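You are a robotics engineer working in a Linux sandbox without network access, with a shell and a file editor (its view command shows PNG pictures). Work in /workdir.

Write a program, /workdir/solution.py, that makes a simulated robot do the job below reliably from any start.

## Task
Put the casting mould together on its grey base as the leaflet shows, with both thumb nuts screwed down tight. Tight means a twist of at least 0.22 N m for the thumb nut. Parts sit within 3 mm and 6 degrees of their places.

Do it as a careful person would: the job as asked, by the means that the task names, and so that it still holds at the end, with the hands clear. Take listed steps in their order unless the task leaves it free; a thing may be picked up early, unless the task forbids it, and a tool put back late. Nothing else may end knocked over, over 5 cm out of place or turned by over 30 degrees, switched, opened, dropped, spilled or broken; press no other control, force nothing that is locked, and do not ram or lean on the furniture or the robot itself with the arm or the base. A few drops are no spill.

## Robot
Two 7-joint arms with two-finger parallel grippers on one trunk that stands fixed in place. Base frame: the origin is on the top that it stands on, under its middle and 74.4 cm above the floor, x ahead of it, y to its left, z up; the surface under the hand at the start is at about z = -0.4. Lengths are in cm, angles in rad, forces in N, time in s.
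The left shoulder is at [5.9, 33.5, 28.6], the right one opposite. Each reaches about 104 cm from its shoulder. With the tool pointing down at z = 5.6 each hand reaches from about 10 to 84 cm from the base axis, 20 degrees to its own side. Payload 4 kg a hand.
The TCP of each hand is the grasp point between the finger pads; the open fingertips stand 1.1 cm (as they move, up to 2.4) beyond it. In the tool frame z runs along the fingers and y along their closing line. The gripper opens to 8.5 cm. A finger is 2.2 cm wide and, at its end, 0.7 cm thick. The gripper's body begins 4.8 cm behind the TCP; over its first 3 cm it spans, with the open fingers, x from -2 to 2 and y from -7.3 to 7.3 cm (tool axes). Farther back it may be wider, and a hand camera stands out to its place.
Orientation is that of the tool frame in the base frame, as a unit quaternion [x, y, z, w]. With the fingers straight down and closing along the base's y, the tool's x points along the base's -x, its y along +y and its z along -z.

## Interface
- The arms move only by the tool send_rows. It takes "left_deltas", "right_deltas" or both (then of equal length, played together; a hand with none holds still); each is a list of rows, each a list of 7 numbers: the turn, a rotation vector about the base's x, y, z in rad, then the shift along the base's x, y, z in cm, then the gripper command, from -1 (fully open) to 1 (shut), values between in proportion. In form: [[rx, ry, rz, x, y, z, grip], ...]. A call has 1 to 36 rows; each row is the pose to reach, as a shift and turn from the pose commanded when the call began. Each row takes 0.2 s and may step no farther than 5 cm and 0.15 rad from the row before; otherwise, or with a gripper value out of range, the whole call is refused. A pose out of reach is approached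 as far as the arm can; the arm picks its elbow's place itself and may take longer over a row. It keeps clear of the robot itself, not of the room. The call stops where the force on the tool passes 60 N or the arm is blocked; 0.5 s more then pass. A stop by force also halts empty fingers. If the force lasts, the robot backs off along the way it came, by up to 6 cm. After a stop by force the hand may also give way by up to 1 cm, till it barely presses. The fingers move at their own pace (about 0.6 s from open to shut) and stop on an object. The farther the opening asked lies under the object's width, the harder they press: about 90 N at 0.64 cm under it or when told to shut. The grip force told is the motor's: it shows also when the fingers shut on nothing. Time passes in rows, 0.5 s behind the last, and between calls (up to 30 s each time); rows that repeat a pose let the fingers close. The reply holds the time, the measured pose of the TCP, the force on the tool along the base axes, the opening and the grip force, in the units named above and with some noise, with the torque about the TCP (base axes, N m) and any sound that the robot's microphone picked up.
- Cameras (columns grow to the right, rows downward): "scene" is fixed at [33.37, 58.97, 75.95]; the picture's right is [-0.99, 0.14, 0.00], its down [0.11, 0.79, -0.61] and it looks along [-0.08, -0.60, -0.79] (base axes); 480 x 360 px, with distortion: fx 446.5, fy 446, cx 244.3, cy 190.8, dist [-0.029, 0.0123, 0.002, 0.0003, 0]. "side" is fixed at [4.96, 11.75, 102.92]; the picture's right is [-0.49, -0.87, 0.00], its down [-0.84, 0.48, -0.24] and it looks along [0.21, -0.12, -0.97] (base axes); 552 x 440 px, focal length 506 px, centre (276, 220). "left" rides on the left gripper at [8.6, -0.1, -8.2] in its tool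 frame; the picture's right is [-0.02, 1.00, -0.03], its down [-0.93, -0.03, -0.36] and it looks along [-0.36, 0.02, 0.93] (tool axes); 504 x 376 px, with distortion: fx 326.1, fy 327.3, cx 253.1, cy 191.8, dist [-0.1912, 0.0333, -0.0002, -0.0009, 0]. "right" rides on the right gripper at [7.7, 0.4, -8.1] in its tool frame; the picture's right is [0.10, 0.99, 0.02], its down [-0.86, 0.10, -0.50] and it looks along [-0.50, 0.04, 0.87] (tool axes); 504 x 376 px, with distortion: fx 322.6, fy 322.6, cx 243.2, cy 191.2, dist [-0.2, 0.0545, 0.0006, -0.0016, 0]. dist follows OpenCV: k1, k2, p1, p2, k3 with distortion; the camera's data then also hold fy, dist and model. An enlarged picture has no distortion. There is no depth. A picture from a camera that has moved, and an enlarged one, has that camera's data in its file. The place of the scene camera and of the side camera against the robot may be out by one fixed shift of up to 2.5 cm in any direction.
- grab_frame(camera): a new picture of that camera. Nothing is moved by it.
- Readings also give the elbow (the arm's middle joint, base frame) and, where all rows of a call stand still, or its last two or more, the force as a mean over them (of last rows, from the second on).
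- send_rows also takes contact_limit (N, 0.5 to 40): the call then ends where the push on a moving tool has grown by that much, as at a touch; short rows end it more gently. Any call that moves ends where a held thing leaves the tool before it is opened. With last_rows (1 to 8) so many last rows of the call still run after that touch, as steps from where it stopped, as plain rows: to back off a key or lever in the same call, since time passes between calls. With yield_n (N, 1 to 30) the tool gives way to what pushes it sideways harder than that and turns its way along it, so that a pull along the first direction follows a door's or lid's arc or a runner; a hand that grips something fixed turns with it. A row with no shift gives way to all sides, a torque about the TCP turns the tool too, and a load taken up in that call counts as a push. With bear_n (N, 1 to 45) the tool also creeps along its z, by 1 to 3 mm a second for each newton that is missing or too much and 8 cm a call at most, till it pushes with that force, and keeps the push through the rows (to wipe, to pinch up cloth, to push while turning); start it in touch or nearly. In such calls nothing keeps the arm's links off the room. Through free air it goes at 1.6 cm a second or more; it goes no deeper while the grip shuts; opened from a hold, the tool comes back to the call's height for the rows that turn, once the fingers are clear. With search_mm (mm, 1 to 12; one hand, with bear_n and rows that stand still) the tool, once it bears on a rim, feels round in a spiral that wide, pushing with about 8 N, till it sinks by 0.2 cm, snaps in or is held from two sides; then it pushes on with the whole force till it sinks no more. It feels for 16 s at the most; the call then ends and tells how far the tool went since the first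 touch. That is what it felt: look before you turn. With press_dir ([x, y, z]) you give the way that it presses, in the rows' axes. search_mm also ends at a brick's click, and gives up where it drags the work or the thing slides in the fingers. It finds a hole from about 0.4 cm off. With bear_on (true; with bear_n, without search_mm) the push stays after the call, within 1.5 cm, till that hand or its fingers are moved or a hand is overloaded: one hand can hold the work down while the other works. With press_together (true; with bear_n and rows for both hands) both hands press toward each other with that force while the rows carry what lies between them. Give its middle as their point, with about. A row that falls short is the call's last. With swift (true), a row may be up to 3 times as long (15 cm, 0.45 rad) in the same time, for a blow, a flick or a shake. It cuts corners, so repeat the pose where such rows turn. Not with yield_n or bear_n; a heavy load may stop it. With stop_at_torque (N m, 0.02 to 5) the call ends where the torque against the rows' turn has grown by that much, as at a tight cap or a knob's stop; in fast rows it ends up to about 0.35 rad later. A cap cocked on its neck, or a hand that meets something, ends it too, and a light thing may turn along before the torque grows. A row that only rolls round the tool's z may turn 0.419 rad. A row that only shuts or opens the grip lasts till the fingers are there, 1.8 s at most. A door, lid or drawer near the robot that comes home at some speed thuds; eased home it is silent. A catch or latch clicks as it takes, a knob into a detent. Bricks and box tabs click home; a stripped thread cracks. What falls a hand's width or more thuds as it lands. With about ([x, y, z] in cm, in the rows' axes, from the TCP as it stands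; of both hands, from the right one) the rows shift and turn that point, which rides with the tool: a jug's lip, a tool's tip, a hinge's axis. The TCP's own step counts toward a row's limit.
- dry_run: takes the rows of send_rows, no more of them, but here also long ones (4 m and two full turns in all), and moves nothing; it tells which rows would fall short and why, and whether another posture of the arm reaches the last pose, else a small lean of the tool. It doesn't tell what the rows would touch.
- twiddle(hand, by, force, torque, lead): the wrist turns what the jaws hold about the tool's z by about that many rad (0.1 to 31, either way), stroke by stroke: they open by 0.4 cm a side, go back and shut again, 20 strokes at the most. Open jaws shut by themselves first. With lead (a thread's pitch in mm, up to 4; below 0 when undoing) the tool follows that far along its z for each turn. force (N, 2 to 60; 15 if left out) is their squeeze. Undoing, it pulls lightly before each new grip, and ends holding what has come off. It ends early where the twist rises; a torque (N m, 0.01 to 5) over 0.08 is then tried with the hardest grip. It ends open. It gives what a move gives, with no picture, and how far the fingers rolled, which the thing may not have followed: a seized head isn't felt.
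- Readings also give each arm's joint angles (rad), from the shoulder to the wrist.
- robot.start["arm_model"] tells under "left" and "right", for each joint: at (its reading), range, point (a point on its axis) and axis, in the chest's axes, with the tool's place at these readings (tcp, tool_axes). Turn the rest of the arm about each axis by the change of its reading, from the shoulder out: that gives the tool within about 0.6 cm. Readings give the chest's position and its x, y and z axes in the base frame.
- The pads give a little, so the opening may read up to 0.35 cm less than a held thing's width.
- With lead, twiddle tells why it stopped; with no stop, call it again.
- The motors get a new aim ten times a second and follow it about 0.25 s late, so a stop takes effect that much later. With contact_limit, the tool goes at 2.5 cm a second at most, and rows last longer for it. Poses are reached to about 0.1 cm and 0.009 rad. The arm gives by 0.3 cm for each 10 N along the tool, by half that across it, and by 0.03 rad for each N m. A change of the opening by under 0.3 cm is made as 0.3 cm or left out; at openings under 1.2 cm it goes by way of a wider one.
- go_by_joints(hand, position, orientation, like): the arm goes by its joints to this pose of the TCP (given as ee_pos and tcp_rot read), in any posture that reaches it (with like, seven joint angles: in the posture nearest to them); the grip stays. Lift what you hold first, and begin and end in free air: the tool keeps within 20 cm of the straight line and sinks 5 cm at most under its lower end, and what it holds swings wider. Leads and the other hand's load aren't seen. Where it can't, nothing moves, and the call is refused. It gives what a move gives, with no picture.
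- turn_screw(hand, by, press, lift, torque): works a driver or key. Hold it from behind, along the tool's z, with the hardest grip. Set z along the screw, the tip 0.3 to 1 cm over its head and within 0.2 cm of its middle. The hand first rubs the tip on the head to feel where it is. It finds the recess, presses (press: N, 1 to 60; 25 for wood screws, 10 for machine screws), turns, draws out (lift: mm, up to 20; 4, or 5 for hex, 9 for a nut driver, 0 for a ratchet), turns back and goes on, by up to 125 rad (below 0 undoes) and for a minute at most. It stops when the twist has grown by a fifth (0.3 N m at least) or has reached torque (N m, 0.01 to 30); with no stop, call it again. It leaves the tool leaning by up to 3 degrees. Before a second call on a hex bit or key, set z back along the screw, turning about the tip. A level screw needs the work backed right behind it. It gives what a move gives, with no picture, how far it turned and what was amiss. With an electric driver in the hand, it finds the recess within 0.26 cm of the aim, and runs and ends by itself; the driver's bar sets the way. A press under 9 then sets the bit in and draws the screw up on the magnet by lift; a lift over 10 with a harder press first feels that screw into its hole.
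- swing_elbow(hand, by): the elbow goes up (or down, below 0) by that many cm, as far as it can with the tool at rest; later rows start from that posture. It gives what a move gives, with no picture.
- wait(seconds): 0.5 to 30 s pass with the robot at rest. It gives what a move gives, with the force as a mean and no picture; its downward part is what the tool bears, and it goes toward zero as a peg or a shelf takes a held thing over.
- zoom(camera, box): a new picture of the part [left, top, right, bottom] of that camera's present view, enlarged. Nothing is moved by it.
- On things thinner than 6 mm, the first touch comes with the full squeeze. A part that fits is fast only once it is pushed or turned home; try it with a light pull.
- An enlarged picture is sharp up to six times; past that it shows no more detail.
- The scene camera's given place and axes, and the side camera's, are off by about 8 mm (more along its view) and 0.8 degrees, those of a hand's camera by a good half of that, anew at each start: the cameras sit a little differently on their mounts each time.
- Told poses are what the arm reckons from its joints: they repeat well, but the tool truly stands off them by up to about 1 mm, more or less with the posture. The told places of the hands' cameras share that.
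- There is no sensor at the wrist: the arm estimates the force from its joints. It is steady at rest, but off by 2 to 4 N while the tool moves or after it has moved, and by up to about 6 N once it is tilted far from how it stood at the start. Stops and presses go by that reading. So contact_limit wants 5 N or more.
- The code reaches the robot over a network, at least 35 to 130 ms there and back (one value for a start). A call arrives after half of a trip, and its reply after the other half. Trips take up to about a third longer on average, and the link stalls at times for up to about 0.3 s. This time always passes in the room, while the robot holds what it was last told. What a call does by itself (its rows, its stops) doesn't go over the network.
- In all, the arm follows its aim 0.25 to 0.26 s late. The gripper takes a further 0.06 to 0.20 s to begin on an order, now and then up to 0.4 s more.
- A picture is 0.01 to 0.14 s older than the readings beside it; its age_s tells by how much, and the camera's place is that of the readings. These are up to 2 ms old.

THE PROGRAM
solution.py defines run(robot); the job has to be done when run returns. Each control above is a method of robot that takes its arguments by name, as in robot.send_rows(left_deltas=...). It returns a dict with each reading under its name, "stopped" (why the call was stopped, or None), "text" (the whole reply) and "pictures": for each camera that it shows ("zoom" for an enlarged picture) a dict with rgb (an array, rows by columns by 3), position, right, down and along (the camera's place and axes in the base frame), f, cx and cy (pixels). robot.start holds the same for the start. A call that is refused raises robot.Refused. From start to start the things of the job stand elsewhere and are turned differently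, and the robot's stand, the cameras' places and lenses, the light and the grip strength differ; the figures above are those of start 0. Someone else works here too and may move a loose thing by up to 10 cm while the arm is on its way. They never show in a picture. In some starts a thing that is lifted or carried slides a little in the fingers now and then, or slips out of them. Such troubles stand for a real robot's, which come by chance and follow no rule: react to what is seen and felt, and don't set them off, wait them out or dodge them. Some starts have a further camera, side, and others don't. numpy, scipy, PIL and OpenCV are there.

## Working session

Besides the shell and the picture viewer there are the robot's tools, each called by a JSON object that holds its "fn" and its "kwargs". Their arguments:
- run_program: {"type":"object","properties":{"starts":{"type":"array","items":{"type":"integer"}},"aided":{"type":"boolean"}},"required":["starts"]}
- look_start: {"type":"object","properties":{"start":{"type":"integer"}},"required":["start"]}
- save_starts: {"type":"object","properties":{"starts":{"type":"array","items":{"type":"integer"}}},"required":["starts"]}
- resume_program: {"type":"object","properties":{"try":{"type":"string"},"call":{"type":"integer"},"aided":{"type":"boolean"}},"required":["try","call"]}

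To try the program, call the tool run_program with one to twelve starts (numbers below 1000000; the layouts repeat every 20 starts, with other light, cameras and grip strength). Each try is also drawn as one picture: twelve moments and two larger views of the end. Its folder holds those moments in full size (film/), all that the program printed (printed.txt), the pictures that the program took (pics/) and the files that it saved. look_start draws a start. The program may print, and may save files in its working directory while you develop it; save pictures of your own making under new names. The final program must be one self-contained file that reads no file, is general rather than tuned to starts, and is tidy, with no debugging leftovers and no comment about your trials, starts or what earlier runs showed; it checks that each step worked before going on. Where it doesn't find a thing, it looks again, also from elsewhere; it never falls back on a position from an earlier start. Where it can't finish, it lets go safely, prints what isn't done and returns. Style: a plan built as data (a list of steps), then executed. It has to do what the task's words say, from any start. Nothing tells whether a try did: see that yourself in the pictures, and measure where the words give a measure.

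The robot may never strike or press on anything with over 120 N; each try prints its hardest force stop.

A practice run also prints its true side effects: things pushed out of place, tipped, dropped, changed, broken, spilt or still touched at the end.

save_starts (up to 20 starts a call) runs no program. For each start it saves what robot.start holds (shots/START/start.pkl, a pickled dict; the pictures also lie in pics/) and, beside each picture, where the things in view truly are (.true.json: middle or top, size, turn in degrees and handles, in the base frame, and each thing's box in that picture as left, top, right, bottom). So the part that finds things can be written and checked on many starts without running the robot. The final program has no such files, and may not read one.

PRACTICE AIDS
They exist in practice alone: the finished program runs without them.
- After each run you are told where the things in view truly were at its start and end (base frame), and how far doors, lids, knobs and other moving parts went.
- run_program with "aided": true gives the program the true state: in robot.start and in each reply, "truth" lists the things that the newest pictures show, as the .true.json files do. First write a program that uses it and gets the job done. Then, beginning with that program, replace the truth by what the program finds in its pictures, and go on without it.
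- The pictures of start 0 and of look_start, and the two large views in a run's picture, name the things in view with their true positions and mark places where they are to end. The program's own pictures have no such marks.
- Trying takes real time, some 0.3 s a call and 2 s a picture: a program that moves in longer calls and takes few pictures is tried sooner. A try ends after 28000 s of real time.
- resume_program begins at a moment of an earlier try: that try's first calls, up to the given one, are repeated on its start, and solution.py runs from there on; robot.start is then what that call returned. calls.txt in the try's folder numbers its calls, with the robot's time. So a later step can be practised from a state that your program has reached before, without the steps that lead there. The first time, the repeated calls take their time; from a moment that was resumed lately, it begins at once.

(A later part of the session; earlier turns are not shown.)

```bash
cd /workdir && sed -n 420,780p src/g_job.py
```

```text
def firm(twists):
    return any(sum(twists[-count:]) > count * mean for count, mean in TIGHT)


def ripple(readings):
    """How much the readings of a whole stroke swing in time with the nut's ridges."""
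    waves = np.c_[np.cos(RIDGES * ROLLS), np.sin(RIDGES * ROLLS), ROLLS, np.ones(len(ROLLS))]
    return np.linalg.norm(np.linalg.lstsq(waves, readings[-len(ROLLS):], rcond=None)[0][:2])


class Worker:
    """Carries out the steps of the plan."""

    def __init__(self, robot):
        readings = dict(robot.start)
        self.hands = [Hand(robot, name, readings) for name in HANDS]
        self.scene = Scene(self.hands)
        self.pilot = Pilot(self.hands, self.scene)
        self.eyes = Eyes(self.hands, self.scene, self.pilot)

    def carry_out(self, step):
        """Works at a step, again and again after setbacks; tells whether it got done."""
        last = None
        for _ in range(TRIES):
            try:
                for hand in sorted(self.hands, key=lambda hand: bool(hand.load)):
                    hand.leave()
                for hand in self.hands if isinstance(last, Refusal) else ():
                    self.pilot.park(hand)
                step.action(self, *step.arguments)
                return True
            except Setback as setback:
                print(f"{step.what}: {setback}")
                last = setback
        return False

    def look_over(self):
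        self.eyes.survey()

    def take_stock(self, kind):
        """Looks for the mould and for the parts of a kind, as far as their places are in doubt."""
        scene = self.scene
        if scene.base.astray:
            scene.base.astray = not self.eyes.find_again(scene.built())
        if kind.plate and any(part.missed < 2 for part in scene.strays(kind)):
            self.eyes.check_rack()
        for part in scene.strays(kind):
            if part.missed < 2:
                self.eyes.search(part)
        if scene.base.astray:
            raise Setback("the mould was not found")

    def fill_seats(self, kind, seats):
        """Fits all parts of a kind."""
        scene, rise = self.scene, kind.entry * self.scene.scale + 1.5
        for _ in range(8 * len(seats)):
            self.take_stock(kind)
            places = [scene.base.pose @ seat for seat in scene.open_seats(kind)]
            if not places:
                return
            if hand := next((hand for hand in self.hands if hand.load), None):
                self.place(hand, places, rise)
            else:
                self.fetch(kind, places, rise)
        raise Setback(f"no grip on a {kind.name} served")

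    def fetch(self, kind, places, rise):
        """Takes up a part, a fallen one first; one that can't be gripped where it lies is pushed free."""
        loose = self.scene.loose(kind)
        fallen = [part for part in loose if not self.eyes.stands(part)]
        groups = filter(None, (fallen, [part for part in loose if part not in fallen]))
        for parts, squeeze in itertools.product(groups, (0, 0.7, 1.2)):
            self.scene.squeeze = squeeze
            if grasp := (self.pilot.grasp(parts, places, rise, TILTS[:1] if kind is NUT else TILTS)
                         or self.pilot.grasp(parts, self.scene.spots(parts[0]), 3.0) or self.pilot.salvage(parts)):
                return self.pick(grasp)
            if squeeze and parts[0] not in self.scene.racked() and (shove := self.pilot.shove(parts[0])):
                return self.push(parts[0], shove)
        for part in loose:
            part.astray = True
        raise Setback(f"a {kind.name} can't be reached" if loose else f"no {kind.name} was found")

    def place(self, hand, places, rise):
        """Fits the held part; one that can't go in as it is held is put down or passed on instead."""
        pilot, part = self.pilot, hand.load
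        hand.attempts += 1
        if hand.attempts > 3:
            self.put_aside(hand)
        elif (part.kind is not NUT or hand.hold[2, 2] < -0.995) and (access := pilot.put(hand, places, rise)):
            self.insert(hand, access)
        elif access := pilot.put(hand, self.scene.spots(part), 3.0):
            self.set_down(hand, access)
        elif meeting := pilot.meeting(hand, places, rise):
            self.hand_over(hand, meeting)
        else:
            self.put_aside(hand)

    def push(self, part, shove):
        hand = shove.hand
        hand.grip(0)
        self.pilot.enter(hand, shove.access)
        hand.move(shove.access.gate, 1.8)
        part.astray = True
        hand.sink(shove.access.place @ shift(-fingertip(0) * Z), 0.3)
        hand.sink(shift(SHOVE_LENGTH * shove.way) @ hand.pose, 0.3, -shove.way)
        hand.move(shift(-0.8 * shove.way) @ hand.pose)
        hand.leave()

    def pick(self, grasp):
        hand, part, access = grasp.hand, grasp.part, grasp.access
        part.pose = access.place
        hand.grip(WIDEST)
        self.pilot.enter(hand, access)
        self.eyes.check_loose(hand, part, 0.6)
        hand.grip(grasp.width + GAPE)
        hand.move(shift(3 * access.way) @ part.pose @ grasp.grip, 1.8)
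        self.eyes.check_loose(hand, part, 0.3)
        part.astray = True
        self.take(grasp)
        part.astray = False
        hand.leave()

    def take(self, grasp):
        """Brings the open fingers round a part and shuts them on it."""
        hand, part = grasp.hand, grasp.part
        goal = part.pose @ grasp.grip
        hand.sink(goal, 0.3, grasp.access.way)
        if distance(hand.pose, goal) > 0.45:
            raise Setback(f"the fingers met something on the way to a {part.kind.name}")
        hand.grip(0)
        if not hand.feels(grasp.width):
            hand.asked = min(max(grasp.width, hand.opening) + GAPE, WIDEST)
            raise Setback(f"the fingers missed a {part.kind.name}")
        hand.load, hand.hold, hand.width, hand.attempts = part, grasp.grip, grasp.width, 0

    def hand_over(self, giver, meeting):
        grasp, part = meeting.take, giver.load
        taker = grasp.hand
        self.pilot.enter(giver, meeting.give)
        taker.grip(WIDEST)
        self.pilot.join(taker, grasp.access)
        giver.move(meeting.give.place @ giver.hold, 1.8)
        self.eyes.sight_spot(giver, None, 0.7)
        taker.grip(grasp.width + GAPE)
        taker.move(part.pose @ grasp.grip @ shift(-4 * Z), 1.8)
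        self.eyes.sight_spot(giver, None, 0.3)
        self.take(grasp)
        self.release(giver)
        giver.leave()
        taker.leave()

    def lower(self, hand, access, entry, sight):
        """Lowers the held part into the place that sight() gives, and feels round where it catches."""
        part = hand.load
        self.pilot.enter(hand, access)
        self.pilot.watch(hand, part, hand.hold)
        height, misses = entry * self.scene.scale, 0
        hand.move(raised(sight(0.7), height + 1.2) @ hand.hold, 1.0)
        while misses < len(PROBES):
            place = moved(sight(0.3), np.r_[PROBES[misses], 0, 0, 0, 0])
            hand.move(raised(place, height + 0.6) @ hand.hold, 0.3)
            hand.sink(raised(place, -0.3) @ hand.hold, 0.16)
            reached = part.pose[2, 3] - place[2, 3]
            if reached < min(0.15 + 0.06 * misses, 0.28):
                return
            misses, height = 0 if reached < height - 0.3 else misses + 1, reached
            hand.move(raised(hand.pose, 1.0), 0.5)
        raise Setback(f"a {part.kind.name} does not go in")

    def release(self, hand):
        hand.load = None
        hand.grip(hand.opening + 1.0)

    def set_down(self, hand, access):
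        entry = hand.load.kind.plate * (RACK_TOP - RACK_FLOOR)
        self.lower(hand, access, entry, lambda slack: self.eyes.sight_spot(hand, access.place, slack))
        hand.load.pose = access.place
        self.release(hand)
        hand.leave()

    def put_aside(self, hand):
        """Puts the held part down by feel, on whichever face the grip allows, to be looked at anew."""
        part = hand.load
        for attitude in ATTITUDES:
            if access := self.pilot.put(hand, self.scene.spots(part, attitude), 3.0):
                self.pilot.enter(hand, access)
                hand.move(access.gate, 0.5, contact_limit=8)
                hand.sink(raised(access.place, -0.3) @ hand.hold, 0.16)
                part.astray = True
                self.release(hand)
                return hand.leave()
        raise Setback(f"there is no place to put a {part.kind.name} down")

    def insert(self, hand, access):
        part, seat = hand.load, inverse(self.scene.base.pose) @ access.place
        self.lower(hand, access, part.kind.entry, lambda slack: self.eyes.sight_seat(hand, seat, slack))
        part.astray = True
        if part.kind is NUT:
            hand.load = None
            hand.twist(2 * PI, FREE_TWIST, PITCH * self.scene.scale)
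        else:
            self.release(hand)
        hand.move(raised(hand.pose, 3), 1)
        self.eyes.check_seated(hand, part)
        hand.leave()

    def reach_nut(self, nut, grasp=None):
        """Brings a hand over a nut on its stud; gives the grasp."""
        grasp = grasp or cheapest(g for hand in self.hands for g in self.pilot.picks(hand, nut, NUT.pinches[0], 0))
        if not grasp:
            raise Setback("a thumb nut can't be reached")
        grasp.hand.width = grasp.width
        grasp.hand.grip(grasp.width + GAPE)
        self.pilot.enter(grasp.hand, grasp.access)
        return grasp

    def inspect_nut(self, nut):
        """Looks at a nut with both cameras; gives the grasp and the gap under the nut."""
        grasp = self.reach_nut(nut)
        self.pilot.watch(grasp.hand, nut, grasp.grip)
        return grasp, self.eyes.check_nut(grasp.hand, nut)

    def spin_nut(self, grasp, way, torque):
        """Screws a nut down by so many cm; tells whether the twist rose to the torque before that."""
        hand, middle, pitch = grasp.hand, (grasp.part.pose @ grasp.grip)[:3, 3], PITCH * self.scene.scale
        hand.sink(shift(middle) @ turn(yaw_of(hand.pose @ DOWN) * Z) @ DOWN, 0.3)
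        held = hand.twist(2 * PI * way / pitch, torque, pitch)
        hand.leave()
        return held

    def run_down(self, gap):
        """Runs both nuts down to that gap, or till they resist: one tightened alone would lever the collar up."""
        self.fill_seats(NUT, seats_of(NUT))
        for nut in self.scene.all_of(NUT):
            for torque in (FREE_TWIST, FREE_TWIST, SNUG_TWIST):
                grasp, way = self.inspect_nut(nut)
                held = self.spin_nut(grasp, way - gap, torque)
                if self.eyes.check_nut(grasp.hand, nut) < (0.2 if held else 0.1):
                    break
            else:
                raise Setback("a thumb nut does not go down")

    def hold_down(self, hand, access):
        """Presses shut fingers on the base, so that the mould can't turn along with a nut."""
        over = access.place @ shift(-fingertip(0) * Z)
        hand.move(access.gate, 1.5)
        hand.sink(over, 0.3, access.way)
        hand.sink(raised(hand.pose, -1.2), 0.12)
        if distance(hand.pose, raised(over, -0.5)) > 0.6:
            raise Setback("the fingers did not come to rest on the base")
        hand.send(np.zeros((8, 6)), bear_n=HOLDING_FORCE, press_dir=[0, 0, -1], bear_on=True)

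    def stroke(self, grasp, twists):
        """Turns a nut with the hardest grip, and adds what is felt to the twists; tells whether the grip slipped."""
        hand, nut = grasp.hand, grasp.part
        place = shift(difference(grasp.access.place, nut.pose)[:3]) @ grasp.access.place
        hand.sink(place @ grasp.grip, 0.3)
        hand.grip(0)
        openings = []
        for roll in ROLLS:
            if firm(twists) or not hand.feels(grasp.width):
                break
            hand.move(place @ turn(-roll * Z) @ grasp.grip)
            twists.append(hand.read("ft_torque")[2])
            openings.append(hand.opening)
        hand.grip(grasp.width + GAPE)
        hand.move(raised(hand.pose, 2.5), 1)
        hand.move(raised(place, 3) @ grasp.grip)
        return len(openings) == len(ROLLS) and ripple(openings) / 0.05 + ripple(twists) / 0.35 > 1

    def tighten(self, index):
        """Turns a nut till it is tight, while the other hand steadies the base."""
        self.fill_seats(NUT, seats_of(NUT))
        nut, planned, twists, slips = self.scene.all_of(NUT)[index], self.scene.base.pose, [], 0
        if not (team := self.pilot.team(nut)):
            raise Setback("a thumb nut can't be reached")
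        hand, helper = team.grasp.hand, self.pilot.other(team.grasp.hand)
        self.reach_nut(nut, team.grasp)
        if team.brace:
            helper.grip(0)
            self.pilot.join(helper, team.brace)
        self.eyes.check_nut(hand, nut)
        if distance(planned, self.scene.base.pose) + 12 * angle(planned, self.scene.base.pose) > 0.8:
            raise Setback("the mould has moved")
        if team.brace:
            self.hold_down(helper, team.brace)
        for _ in range(14):
            slips += self.stroke(team.grasp, twists)
            if firm(twists) or slips == SLIPS:
                return
            self.eyes.check_nut(hand, nut)
        raise Setback("a thumb nut does not get tight")

    def check_nuts(self):
        """Looks whether the nuts have come to rest on the collar."""
        self.fill_seats(NUT, seats_of(NUT))
        for nut in self.scene.all_of(NUT):
            grasp, gap = self.inspect_nut(nut)
            grasp.hand.leave()
            if gap > 0.2:
                raise Setback("a thumb nut is stuck above the collar")

    def stand_back(self):
        for hand in self.hands:
            if hand.load:
                self.put_aside(hand)
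        for hand in self.hands:
            self.pilot.park(hand)


# ---------------------------------------------------------------- the plan
# A seat is (x, y, z, yaw) in the base's frame, in the kit's proportions.

Step = namedtuple("Step", "what action arguments", defaults=((),))
STAND_BACK = Step("take the hands clear", Worker.stand_back)
PLAN = [
    Step("look over the table", Worker.look_over),
    Step("set the square cores on their pegs", Worker.fill_seats,
         (SQUARE_CORE, [(i * CORE_AT, -i * CORE_AT, CORE_HALF, 0) for i in BOTH])),
    Step("set the round cores on their pegs", Worker.fill_seats,
         (ROUND_CORE, [(i * CORE_AT, i * CORE_AT, CORE_HALF, 0) for i in BOTH])),
    Step("stand the posts in their sockets", Worker.fill_seats,
         (POST, [(i * POST_AT, j * POST_AT, 1.5, 0) for i in BOTH for j in BOTH])),
    Step("slide the walls into the posts", Worker.fill_seats,
         (WALL, [(0, i * POST_AT, 2, 0) for i in BOTH] + [(i * POST_AT, 0, 2, PI / 2) for i in BOTH])),
    Step("hang the blue divider in the walls", Worker.fill_seats, (BLUE_DIVIDER, [(0, 0, 2, 0)])),
    Step("cross it with the yellow divider", Worker.fill_seats, (YELLOW_DIVIDER, [(0, 0, 2, PI / 2)])),
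    Step("lay the collar over the studs", Worker.fill_seats, (COLLAR, [(0, 0, WALL_TOP + 0.4, 0)])),
    Step("start the thumb nuts on the studs", Worker.fill_seats,
         (NUT, [(i * STUD_X, 0, COLLAR_TOP + NUT_HALF + NUT_TRAVEL, 0) for i in BOTH])),
    Step("run both nuts down to the collar", Worker.run_down, (0.05,)),
    Step("draw both nuts snug", Worker.run_down, (-0.15,)),
    Step("tighten the first nut", Worker.tighten, (0,)),
    Step("tighten the second nut", Worker.tighten, (1,)),
    Step("try that the first nut still holds", Worker.tighten, (0,)),
    Step("see that both nuts are down on the collar", Worker.check_nuts),
    STAND_BACK,
]


def seats_of(kind):
    return next(step.arguments[1] for step in PLAN if step.arguments[:1] == (kind,))


def run(robot):
    worker = Worker(robot)
    for index, step in enumerate(PLAN):
        if not worker.carry_out(step):
            worker.carry_out(STAND_BACK)
            print("Not done: " + "; ".join(rest.what for rest in PLAN[index:]))
            return
    print("The mould is put together, with both thumb nuts tight.")
```

```bash
cd /workdir && cat src/d_arm.py; awk 'length>120 {print FILENAME": "FNR": "length}' src/*.py; python3 -m pyflakes solution.py 2>&1 | head
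```

```text
# ---------------------------------------------------------------- the arms

DOWN = turn(PI * Y)
WIDEST = 8.5
GAPE = 1.2  # how much wider than a part the fingers open to pass it
SHUT_TIPS = Shape(rim(rectangle(1.1, 0.75), 0, 0.2), [box((-1.1, 1.1), (-0.75, 0.75), (-0.6, 0))])


class Setback(Exception):
    """An attempt failed in a way that another one may mend."""


class Refusal(Setback):
    """A move could not be made as it was asked for."""


def fingertip(opening):
    """How far the fingertips stand beyond the TCP."""
    return np.sqrt(5.75 ** 2 - (opening / 2 - 0.55) ** 2) - 3.33


def finger_boxes(opening):
    tip, pad = fingertip(opening), opening / 2
    tiers = [(1.1, pad, pad + 0.75, tip, tip - 0.6), (1.1, pad, pad + 1.35, tip - 0.6, tip - 3.7),
             (1.4, pad, pad + 3.1, tip - 3.7, tip - 5.6), (1.95, pad, pad + 1.4, tip - 3.7, -4.5),
             (1.95, 0.6, pad + 1.2, -4.0, -7.0), (0.9, 3.0, 4.6 + pad / 2, tip - 5.0, -6.0),
             (0.9, 3.0, 6.3 + pad / 4, -5.0, -9.0)]
    return [box((-x, x), (i * y0, i * y1), zs) for x, y0, y1, *zs in tiers for i in BOTH]


def skin(boxes, step):
    """Points all over the boxes, as balls (x, y, z, radius) without size."""
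    points = []
    for b in boxes:
        axes = [np.linspace(-h, h, int(2 * h / step) + 2) for h in b.half]
        grid = np.stack(np.meshgrid(*axes), -1).reshape(-1, 3)
        grid = apply(b.pose, grid[(np.abs(grid) > b.half - 1e-6).any(1)])
        points.append(grid[b.gap(grid) < 0.2 * b.corner + 1e-3])
    points = np.vstack(points)
    return np.c_[points, np.zeros(len(points))]


def carried(poses, balls):
    """The balls, given in a frame, at each of that frame's poses."""
    return np.vstack([np.c_[apply(pose, balls[:, :3]), balls[:, 3]] for pose in poses])


def clearance(balls, solids, enough=3.0):
    """The least gap between balls and solids, as far as it is under `enough`."""
    low = (balls[:, :3] - balls[:, 3:]).min(0) - enough
    high = (balls[:, :3] + balls[:, 3:]).max(0) + enough
    for solid in solids:
        middle, span = solid.pose[:3, 3], np.abs(solid.pose[:3, :3]) @ solid.half
        if (middle + span > low).all() and (middle - span < high).all():
            near = balls[(np.abs(balls[:, :3] - middle) < span + balls[:, 3:] + enough).all(1)]
            if len(near):
                enough = min(enough, (solid.gap(near[:, :3]) - near[:, 3]).min())
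    return enough


class Chain:
    """The kinematics of one arm."""

    def __init__(self, model, chest):
        self.limits = np.array(model["range"])
        self.points, self.axes = np.array(model["point"]) + chest, unit(np.array(model["axis"]))
        self.tcp = make_pose(np.add(model["tcp"], chest), model["tool_axes"])
        upright = self.frames(-np.array([model["at"]]))[0]
        self.tcp = upright[6] @ self.tcp
        self.points = np.array([apply(f, p) for f, p in zip(upright, self.points)])
        self.axes = np.round([f[:3, :3] @ a for f, a in zip(upright, self.axes)])

    def frames(self, joints):
        """How each link is displaced, for each row of joint angles."""
        frame, frames = np.eye(4), []
        for point, axis, angles in zip(self.points, self.axes, joints.T):
            step = np.tile(np.eye(4), (len(angles), 1, 1))
            step[:, :3, :3] = Rotation.from_rotvec(angles[:, None] * axis).as_matrix()
            step[:, :3, 3] = point - step[:, :3, :3] @ point
            frame = frame @ step
            frames.append(frame)
        return np.stack(frames, 1)

    def tools(self, joints):
        return self.frames(joints)[:, 6] @ self.tcp

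    def balls(self, joints):
        """Balls that cover the arm from above the shoulder to the gripper's palm."""
        frames = self.frames(np.atleast_2d(joints))
        shoulder, elbow, wrist = (frames[:, i, :3] @ np.r_[self.points[i], 1] for i in (1, 3, 5))
        tcp = (frames[:, 6] @ self.tcp)[:, :3, 3]
        balls = [(elbow, 6.0), (wrist, 5.0)]
        balls += [(shoulder + t * (elbow - shoulder), 4.9) for t in np.linspace(0.4, 0.9, 6)]
        balls += [(elbow + t * (wrist - elbow), 4.3) for t in np.linspace(0.15, 0.85, 6)]
        balls += [(wrist + t * (tcp - wrist), 4.2) for t in np.linspace(0.12, 0.66, 6)]
        return np.vstack([np.c_[middle, np.full(len(middle), r)] for middle, r in balls])

    def postures(self, pose):
        """Joint angles for a pose, for several elbow places and both wrist flips, and their costs."""
        swivel = np.repeat([0, -0.3, 0.3, -0.6, 0.6, -1.0, 1.0], 2)
        flip, sign = np.resize(BOTH, len(swivel)), self.axes[:, 2]
        upper, fore = np.diff(self.points[[1, 3, 5], 2])
        goal = apply(pose @ inverse(self.tcp), self.points[5])
        aim = np.tile(goal - np.r_[self.points[0, :2], self.points[1, 2]], (len(swivel), 1))
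        for _ in range(3):
            bend = np.arccos(np.clip(((aim ** 2).sum(1) - upper ** 2 - fore ** 2) / (2 * upper * fore), -1, 1))
            out, aside = fore * np.sin(bend) * [np.cos(swivel), sign[2] * np.sin(swivel)]
            radial = np.sqrt(np.maximum((aim[:, :2] ** 2).sum(1) - aside ** 2, 0))
            joints = np.c_[sign[0] * (np.arctan2(aim[:, 1], aim[:, 0]) - np.arctan2(aside, radial)),
                           np.arctan2(radial, aim[:, 2]) - np.arctan2(out, upper + fore * np.cos(bend)),
                           swivel, bend]
            forearm = self.frames(joints)[:, 3]
            miss = goal - forearm[:, :3] @ np.r_[self.points[5], 1]
            aim += miss
        w = forearm[:, :3, :3].transpose(0, 2, 1) @ pose[:3, :3] @ self.tcp[:3, :3].T
        joints = np.c_[joints, sign[4] * np.arctan2(flip * w[:, 1, 2], flip * w[:, 0, 2]),
                       flip * np.arccos(np.clip(w[:, 2, 2], -1, 1)),
                       sign[6] * np.arctan2(flip * w[:, 2, 1], -flip * w[:, 2, 0])]
        spare = np.minimum(joints - self.limits[:, 0], self.limits[:, 1] - joints).min(1)
        cost = (0.6 * np.abs(swivel) + 0.2 * np.abs(joints[:, 4]) + 4 * np.maximum(0.3 - spare, 0)
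                + 3 * np.maximum(0.35 - np.abs(joints[:, 5]), 0) + 2 * np.maximum(0.9 - bend, 0))
        possible = (spare > 0.06) & (bend > 0.4) & (np.linalg.norm(miss, axis=1) < 0.3)
        return joints, np.where(possible, cost, np.inf)


class Hand:
    """One arm with its gripper and camera."""

    def __init__(self, robot, name, readings):
        self.robot, self.name, self.readings = robot, name, readings
        self.chain = Chain(robot.start["arm_model"][name], robot.start["chest position"])
        self.lens = Picture(robot.start["pictures"][name])
        self.told_mount = inverse(self.pose) @ self.lens.told
        self.correction, self.balance = np.eye(4), 1.0
        self.aim, self.asked = self.pose, WIDEST
        self.load, self.hold = None, None  # the part in the fingers, and the tool's pose in its frame
        self.width = 0.0                   # the part's width between the fingers
        self.attempts = 0                  # how often it was tried to place the part with this grip
        self.visit = None                  # the access by which the hand has gone in among things

    def read(self, what):
        return np.array(self.readings[f"{self.name}_{what}"])

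    @property
    def pose(self):
        return shift(self.read("ee_pos")) @ turn(Rotation.from_quat(self.read("tcp_rot")).as_rotvec())

    @property
    def joints(self):
        return self.read("joint angles")

    @property
    def opening(self):
        return float(self.read("width"))

    @property
    def mount(self):
        return self.told_mount @ self.correction

    def balls(self, opening, step):
        """Balls, in the tool's frame, that cover the fingers, the palm and the cameras on the wrist."""
        return np.vstack([skin(finger_boxes(opening), step), self.body()])

    def body(self):
        return np.array([(*apply(self.mount, -1.2 * Z), 3.0), (-4.0, 0, -9.0, 2.8),
                         *((5.6, y, -16.3, 2.4) for y in (-3, 0, 3)), *((0, 0, -z, 4.2) for z in (10, 15, 20))])

    def call(self, control, **arguments):
        try:
            reply = getattr(self.robot, control)(**arguments)
        except self.robot.Refused as refusal:
            raise Refusal(f"the {self.name} arm refused {control}: {refusal}") from None
        self.readings.update({key: value for key, value in reply.items() if key.startswith(HANDS)})
        if control != "zoom":
            self.aim = self.pose
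        if part := self.load:
            part.pose = self.pose @ inverse(self.hold)
            if not self.feels(self.width) or "left the tool" in (reply["stopped"] or ""):
                part.astray, self.load, self.asked = True, None, self.width + GAPE
                raise Setback(f"a {part.kind.name} slipped out of the fingers")
        return reply

    def feels(self, width):
        """Whether the fingers have stopped on something this wide."""
        return -min(0.4, width / 2) < self.opening - width < 0.3

    def send(self, changes, **options):
        grip = float(np.clip(1 - 2 * self.asked / WIDEST, -1, 1))
        rows = [[*map(float, change[3:]), *map(float, change[:3]), grip] for change in changes]
        aim = moved(self.aim, changes[-1])
        reply = self.call("send_rows", **{f"{self.name}_deltas": rows}, **options)
        self.aim = moved(aim, difference(aim, self.pose) * (1 if reply["stopped"] else 0.45))
        return reply

    def move(self, goal, step=2.5, **options):
        """Goes straight to a pose, in rows of about `step`."""
        change = difference(self.aim, goal)
        count = int(max(np.linalg.norm(change[:3]) / step, np.linalg.norm(change[3:]) / 0.1)) + 1
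        return self.send(np.linspace(0, change, min(count, 36) + 1)[1:], **options)

    def sink(self, goal, step, way=Z):
        """Lines up with a pose and goes to it against `way`, or as far as the first touch."""
        change = difference(self.aim, goal)
        depth = change[:3] @ way
        left = np.linspace(depth, 0, min(int(abs(depth) / step) + 1, 36) + 1)[1:]
        self.send(change - np.outer(left, np.r_[way, 0, 0, 0]), contact_limit=8)

    def grip(self, opening):
        self.asked = opening
        if abs(opening - self.opening) > 0.2:
            self.send(np.zeros((1, 6)))

    def leave(self):
        """Comes out from among things the way it went in."""
        if visit := self.visit:
            if not self.load:
                self.grip(self.asked)
            depth = difference(self.pose, visit.gate)[:3] @ visit.way
            if depth > 0.2:
                self.move(shift(depth * visit.way) @ self.pose, 0.9)
            self.move(visit.hover.pose, 2)
            self.visit = None

    def swing(self, goal, joints):
        """Goes to a pose by the joints."""
        reply = self.call("go_by_joints", hand=self.name, position=goal[:3, 3].tolist(),
                          orientation=Rotation.from_matrix(goal[:3, :3]).as_quat().tolist(), like=joints.tolist())
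        if reply["stopped"] or distance(self.pose, goal) > 2:
            raise Setback(f"the {self.name} arm stopped on its way: {reply['stopped']}")

    def twist(self, by, torque, pitch):
        """Screws a nut on by so much; tells whether the twist rose to the torque before that."""
        while by > 0.3:
            reply = self.call("twiddle", hand=self.name, by=float(min(by, 30)), torque=torque, lead=float(10 * pitch))
            self.asked = self.width + GAPE
            if reply["stopped"]:
                return "rose to the torque" in reply["stopped"]
            by -= max(reply["fingers rolled"], 1)
        return False

    def facing(self, eye, target):
        """The tool poses at which the camera looks from a place at a target."""
        return [pointing(eye, target) @ turn(roll * Z) @ inverse(self.mount) for roll in np.arange(12) * PI / 6]

    def picture(self, low, high):
        """An enlarged picture of a part of the view, given in shares of its width and height."""
        corners = np.r_[low * self.lens.size, high * self.lens.size]
        data = self.call("zoom", camera=self.name, box=corners.tolist())["pictures"]["zoom"]
        picture = Picture(data, self)
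        self.correct(picture)
        tool = self.tool_in(picture)
        picture.fingers = [b.at(tool) for b in finger_boxes(self.opening)]
        return picture

    def correct(self, picture):
        picture.pose = picture.told @ self.correction
        picture.rgb = (picture.raw * self.balance).astype(np.float32)

    def picture_of(self, points, border):
        """A picture that the points fill, with so many cm round them."""
        camera = self.pose @ self.mount
        around = points[:, None] + border * np.r_[camera[:3, :2].T, -camera[:3, :2].T]
        shares = np.clip(self.lens.project(around.reshape(-1, 3), camera) / self.lens.size, 0, 1)
        half = np.clip(np.ptp(shares, axis=0).max() / 2, 0.1, 0.5)
        middle = np.clip((shares.min(0) + shares.max(0)) / 2, half, 1 - half)
        return self.picture(middle - half, middle + half)

    def tool_in(self, picture):
        """The tool's pose at the time of a picture."""
        return picture.told @ inverse(self.told_mount)

src/e_find.py: 121: 122
python3.13: No module named pyflakes
```

```bash
cd /workdir && cat src/e_find.py
```

```text
# ---------------------------------------------------------------- calibration

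def calibrate(sightings, scale):
    """The base's pose, the kit's scale and each camera's correction.

    A sighting is (hand, told camera pose, base pose in that camera for the given scale).
    """
    def unpack(x):
        return (shift(x[:3]) @ turn(x[3] * Z), x[4],
                {name: moved(np.eye(4), x[5 + 6 * i:11 + 6 * i]) for i, name in enumerate(HANDS)})

    def misses(x):
        base, size, corrections = unpack(x)
        errors = [x[5:] / np.repeat([0.6, 0.01, 0.6, 0.01, 0.04], 3)]
        for name, told, seen in sightings:
            arm_error = shift(BOTH[HANDS.index(name)] * x[17:])
            errors.append(difference(base, arm_error @ told @ corrections[name] @ scaled(seen, size / scale))
                          / (0.035, 0.035, 0.02, 0.003, 0.003, 0.0015))
        return np.concatenate(errors)

    first = sightings[0][1] @ sightings[0][2]
    guess = np.r_[first[:3, 3], yaw_of(first), scale, np.zeros(15)]
    return unpack(least_squares(misses, guess, loss="soft_l1", x_scale="jac").x)


# ---------------------------------------------------------------- finding things

WORKSPACE = np.array([(-18.0, -58.0), (64.0, 66.0)])
LEAFLET_LEAN = turn(-PI / 2 * Z) @ turn(-0.5 * X)
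NEIGHBOUR = (0.0, 1.2)  # how near the neighbour's things may come to the mat's far left corner


class FlatView:
    """Pictures taken from one place, laid onto an area of a plane."""

    def __init__(self, pictures, plane, cell, area):
        self.cell = cell
        xs, ys = (np.arange(low, high, cell) for low, high in np.transpose(area))
        self.points = apply(plane, np.dstack([*np.meshgrid(xs, ys), np.zeros((len(ys), len(xs)))]))
        self.rgb = np.zeros(self.points.shape, np.float32)
        self.seen = np.zeros(self.points.shape[:2], bool)
        for picture in pictures:
            pixels = picture.project(self.points)
            inside = picture.contains(pixels, 1)
            softness = 0.35 * cell * picture.focal[0] / apply(inverse(plane), picture.eye)[2]
            self.rgb[inside] = lookup(cv2.GaussianBlur(picture.rgb, (0, 0), softness), pixels)[inside]
            self.seen |= inside
        inner = cv2.erode(self.seen.astype(np.uint8), np.ones((3, 3)))
        self.field = cv2.GaussianBlur(edge_field(self.rgb, 4.0) * inner[..., None], (0, 0), 0.8)

    def matches(self, shape, poses, level, colour=None, least=0.22):
        """(score, pose) of the places where the shape's edges at that level show, best first."""
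        half = int(shape.reach / self.cell) + 2
        span = np.arange(-half, half + 1) * self.cell
        grid = np.dstack([*np.meshgrid(span, span), np.full((len(span),) * 2, level - 0.05)])
        tinted = None if colour is None else colour.mask(self.rgb).astype(np.float32)
        best, which = np.zeros(self.seen.shape, np.float32), np.zeros(self.seen.shape, int)
        for index, pose in enumerate(poses):
            points, tangents, _ = shape.contour(pose, 1e4 * Z)
            on_top = np.abs(points[:, 2] - level) < 0.5
            cells = np.round(points[on_top, :2] / self.cell).astype(int) + half
            stencil = np.zeros((len(span), len(span), 2), np.float32)
            np.add.at(stencil, (cells[:, 1], cells[:, 0]), -doubled(tangents[on_top]) / len(cells))
            score = sum(cv2.filter2D(self.field[..., i], -1, stencil[..., i], borderType=0) for i in (0, 1))
            if colour is not None:
                face = np.min([b.gap(grid.reshape(-1, 3)) for b in shape.solids(pose)], 0) < 0
                face = (face / max(face.sum(), 1)).reshape(grid.shape[:2]).astype(np.float32)
                score *= np.minimum(1.5 * cv2.filter2D(tinted, -1, face, borderType=0), 1)
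            which[score > best] = index
            best = np.maximum(best, score)
        apart = np.ones((2 * int(1.5 / self.cell) + 1,) * 2)
        peaks = np.argwhere((best == cv2.dilate(best, apart)) & (best > least))
        found = [(best[row, col], shift(*self.points[row, col, :2], 0) @ poses[which[row, col]])
                 for row, col in peaks]
        return sorted(found, key=lambda match: -match[0])


def area_around(point, reach):
    return np.clip([point[:2] - reach, point[:2] + reach], *WORKSPACE)


def spun(pose, turns, step):
    """The pose at all yaws that look different."""
    count = int(np.ceil(2 * PI / turns / step)) if turns else 1
    return [turn(2 * PI / max(turns, 1) * i / count * Z) @ pose for i in range(count)]


def twins(kind):
    """The turns that leave a part looking the same."""
    spins = [turn(2 * PI * i / (kind.turns or 16) * Z) for i in range(kind.turns or 16)]
    return spins + [FLIP @ spin for spin in spins if kind.reversible]


def alike(kind, one, other, shift_by, turn_by):
    """Whether two poses of a part differ by less than so much."""
    if distance(one, other) > shift_by:
        return False
    if not kind.turns:
        return one[:3, 2] @ other[:3, 2] > np.cos(turn_by)
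    return any(angle(one @ twin, other) < turn_by for twin in twins(kind))


def standing_matches(kind, shape, pictures, height, area):
    """(score, pose) of the places where a part may stand upright with its middle at that height."""
    level, radius = height + shape.half[2], np.linalg.norm(shape.half[:2])
    cell = np.clip(radius / 30, 0.12, 0.3)
    view = FlatView(pictures, shift(level * Z), cell, area)
    return view.matches(shape, spun(shift(height * Z), kind.turns, 2 * cell / radius), level, kind.colour)


class Backdrop:
    """A picture of a place where a part is sought; the edges of known things count for little in it."""

    def __init__(self, picture, place, scene, part):
        self.picture, self.place, self.shape, self.solids = picture, place, part.shape, scene.solids([part])
        self.cell = float(np.clip(part.shape.reach / 22, 0.19, 0.42))
        zoom = float(picture.focal[0] / np.linalg.norm(picture.eye - place))
        heed = self.heed(scene)
        lines = sharp_lines(picture.rgb)
        self.edges, self.tinted = spread(lines, max(1.2, 0.04 * zoom)), part.kind.colour.mask(picture.rgb) * np.ceil(heed)
        self.points, self.votes = np.zeros((0, 3)), np.zeros(0)  # known edges, and whether they seem covered
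        bare = np.ones(heed.shape, np.uint8)
        for thing in scene.known([part]):
            others = scene.solids([part, thing])
            pose = fit(thing.shape, thing.pose, [picture], (0.3, 0.3, 0.05, 0, 0, 0.01), others).pose
            for trace in traces_of(thing.shape, pose, [picture], others, pose):
                lengths = trace.lengths()
                ends = np.stack([trace.pixels + 0.6 * i * lengths[:, None] * trace.along for i in BOTH], 1)
                cv2.polylines(bare, np.round(ends).astype(np.int32), False, 0)
                self.points = np.r_[self.points, trace.points]
                self.votes = np.r_[self.votes, np.where(trace.on(self.edges) > 0.3, -1, 0.3) * lengths * trace.weights]
        self.fresh = heed * np.clip(cv2.distanceTransform(bare, cv2.DIST_L2, 3) - 1 - 0.07 * zoom, 0.25, 1)
        self.field = spread(lines * self.fresh[..., None], self.cell * zoom)

    def heed(self, scene):
        """A weight for each pixel: none on the robot and the room, and little on the mat's border."""
        picture = self.picture
        grid = np.dstack(np.meshgrid(*(np.arange(2, length, 4) for length in picture.size)))
        ground = picture.ground(grid.reshape(-1, 2), scene.table)
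        x, y, _ = apply(inverse(scene.mat), ground).T
        weights = np.where(np.abs([x, *(y - edge for edge in scene.edges)]).min(0) < 0.6, 0.4, 1)
        for solid in scene.fixtures() + picture.fingers:
            weights *= ~solid.hides(ground, picture.eye, 0.5)
        weights *= picture.contains(grid).ravel()
        return cv2.resize(np.float32(weights).reshape(grid.shape[:2]), picture.size)

    def promising(self):
        """Whether the part's colour shows by fresh edges."""
        return (self.tinted * (np.linalg.norm(self.field, axis=2) > 0.5)).sum() > 80

    def layers(self, plane, size):
        """The fresh edges and the part's colour, laid onto a plane."""
        pixels = self.picture.project(apply(plane, self.cell * np.indices((size, size, 1)).T[0]))
        return [*lookup(self.field, pixels).transpose(2, 0, 1), 0.3 * lookup(self.tinted, pixels)]

    def tint(self, pose):
        """The share of the part that shows in its colour."""
        points = skin(self.shape.solids(pose), 0.5)[:, :3]
        points = points[self.picture.shows(points, self.solids)]
        return lookup(self.tinted, self.picture.project(points)[None]).mean() if len(points) else 0.0

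    def verdict(self, pose):
        """How much the picture speaks for the part at that pose (about -1 to 1), and how much of it shows."""
        for trace in traces_of(self.shape, pose, [self.picture], self.solids, pose):
            lengths, fresh = trace.lengths() * trace.weights, lookup(self.fresh, trace.pixels[None])[0]
            covered = np.any([b.hides(self.points, self.picture.eye, -0.15) for b in self.shape.solids(pose)], 0)
            votes = lengths @ np.where(trace.on(self.edges) > 0.2, fresh, -0.6) + self.votes @ covered
            return votes / lengths.sum() + min(self.tint(pose) - 0.5, 0), trace.share
        return 0.0, 0.0


def tumbled_matches(kind, backdrop, count, size=128):
    """Rough poses, in any attitude, at which a part may lie: the best ones, and their mirror images."""
    shape, cell, camera = backdrop.shape, backdrop.cell, backdrop.picture.pose
    planes = [swung(camera, backdrop.place) @ shift(depth * Z - (X + Y) * cell * size / 2) for depth in (6, 2, -2, -6)]
    spectra, found = rfft2(np.float32([backdrop.layers(plane, size) for plane in planes])), []
    rolls, surface = spun(np.eye(4), 1, 2 * cell / shape.reach), skin(shape.boxes, 2 * cell)[:, :3]
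    attitudes = [turn((PI - lean) * X) @ spin for lean in np.arange(0, 1.6, PI / 14)
                 for spin in spun(np.eye(4), kind.turns, 0.24 / max(np.sin(lean), 0.01))]
    for attitude in (attitude for attitude in attitudes if abs(attitude[2, 1]) >= 0.25 * kind.plate):
        points, tangents, weights = shape.contour(attitude, -1e4 * Z)
        stencils = np.zeros((len(rolls), size, size, 3), np.float32)
        for roll, stencil in zip(rolls, stencils):
            x, y, _ = np.round(apply(roll, points) / cell).astype(int).T
            wanted = -doubled(apply(roll, tangents)) * weights[:, None]
            np.add.at(stencil[..., :2], (y, x), wanted / np.linalg.norm(wanted, axis=1).sum())
            x, y, _ = np.round(apply(roll @ attitude, surface) / cell).astype(int).T
            np.add.at(stencil[..., 2], (y, x), 1 / len(x))
        products = np.einsum("rijc,pcij->rpij", rfft2(stencils, axes=(1, 2)).conj(), spectra)
        for roll, scores in zip(rolls, irfft2(products)):
            index, y, x = np.unravel_index(scores.argmax(), scores.shape)
            found.append((scores.max(), apply(planes[index], cell * np.array([x, y, 0])), roll @ attitude))
    return [swung(camera, middle) @ np.diag((1, 1, i, 1)) @ attitude @ np.diag((1, i, 1, 1))
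            for _, middle, attitude in sorted(found, key=lambda match: -match[0])[:count] for i in BOTH]


def spot_base(stops, height):
    """The base's rough pose and scale, from groups of pictures with a place each."""
    found = []
    for pictures in stops:
        view = FlatView(pictures, shift(height * Z), 0.25, area_around(pictures[0].eye, 36))
        for scale in np.arange(1.0, 1.5, 0.05):
            shape = Shape(*base_model(), scale)
            found += [(*match, scale, shape, pictures)
                      for match in view.matches(shape, spun(shift(height * Z), 2, 0.08), height)[:1]]
    fits = [(fit(shape, pose, pictures, (0.6, 0.6, 1.2, 0, 0, 0.06)), scale)
            for _, pose, scale, shape, pictures in sorted(found, key=lambda match: -match[0])[:3]]
    return max(fits, key=lambda pair: pair[0].support, default=(Fit(None), 1))


def grey_of(base, scale, pictures):
    """The colour that the base's grey top has in pictures."""
    points = apply(base, np.c_[circle(6.1 * scale), np.zeros(48)])
    colours = [lookup(picture.rgb, picture.project(points)[None])[0][picture.shows(points)] for picture in pictures]
    return np.median(np.vstack([np.full(3, GREY), *colours]), 0)


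def spot_mat(stops, table):
    """The mat's frame (on its far edge) and its extent along that edge."""
    views = [FlatView(pictures, shift(table * Z), 0.5, WORKSPACE) for pictures in stops]
    points = views[0].points
    clear = [view.seen & ~np.any([f.hides(points.reshape(-1, 3), pictures[0].eye, 0.3)
                                  for f in pictures[0].fingers], 0).reshape(view.seen.shape)
             for view, pictures in zip(views, stops)]
    votes = sum(MAT.mask(view.rgb) & seen for view, seen in zip(views, clear))
    mask = cv2.morphologyEx((votes > 0.4 * sum(clear)).astype(np.uint8), cv2.MORPH_OPEN, np.ones((3, 3)))
    _, labels = cv2.connectedComponents(mask)
    mat = points[labels == 1 + np.bincount(labels.ravel(), minlength=2)[1:].argmax()]
    if len(mat) < 4000 or np.ptp(mat[:, 1]) < 75:
        raise Setback("the mat was not found")
    hull = cv2.convexHull(mat[:, :2].astype(np.float32))[:, 0]
    frames = [turn(yaw * Z) for yaw in np.arange(-0.5, 0.5, 0.005)]
    frame = min(frames, key=lambda f: np.ptp(hull @ f[:2, :2], axis=0).prod())
    (_, right), (far, left) = np.percentile(apply(inverse(frame), mat)[:, :2], (0.2, 99.8), axis=0)
    return frame @ shift(far, 0, table), (right, left)


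def spot_leaflet(pictures, mat):
    """The pose of the leaflet that stands behind the mat, in the mat's frame, and its width."""
    fields = [spread(sharp_lines(picture.rgb), 6) for picture in pictures]

    def match(width, yaw, xs, ys):
        edges = Shape(*leaflet_model(), width).edges(mat @ turn(yaw * Z) @ LEAFLET_LEAN)
        places = np.array([(x, y, 0) for x in xs for y in ys])
        points, scores = edges[:, :3] + apply(turn((yaw + yaw_of(mat)) * Z), places)[:, None], 0
        for picture, field in zip(pictures, fields):
            pixels = picture.project(points)
            along = doubled(unit(picture.project(points + 0.1 * edges[:, 3:6]) - pixels))
            scores = scores - (((lookup(field, pixels) * along).sum(2) + 0.3) * picture.contains(pixels)).sum(1)
        return scores.max(), width, yaw, *places[scores.argmax(), :2]

    _, _, yaw, x, _ = max(match(42, yaw, np.arange(-3, 10, 0.5), np.arange(-20, 35, 1.5))
                          for yaw in np.arange(-0.18, 0.19, 0.03))
    _, width, _, x, y = max(match(width, yaw, (x - 0.3, x, x + 0.3), np.arange(-20, 35, 0.3))
                            for width in np.arange(37, 48, 0.5))
    return turn(yaw * Z) @ shift(x, y, 0), width


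def spot_neighbour(picture, corner):
    """Where the neighbour's stand begins, from the mat's corner: bare table shows up to there."""
    view = FlatView([picture], raised(corner, 2), 0.2, [(-7, NEIGHBOUR[1]), (NEIGHBOUR[0], 12)])
    taken = cv2.morphologyEx(np.uint8(~WOOD.mask(view.rgb)), cv2.MORPH_OPEN, np.ones((5, 5)))
    taken[-35:, :15] = 1
    _, labels = cv2.connectedComponents(taken)
    x, y, _ = apply(inverse(corner), view.points[labels == labels[-1, 0]]).T
    return x.max(), y.min()
```

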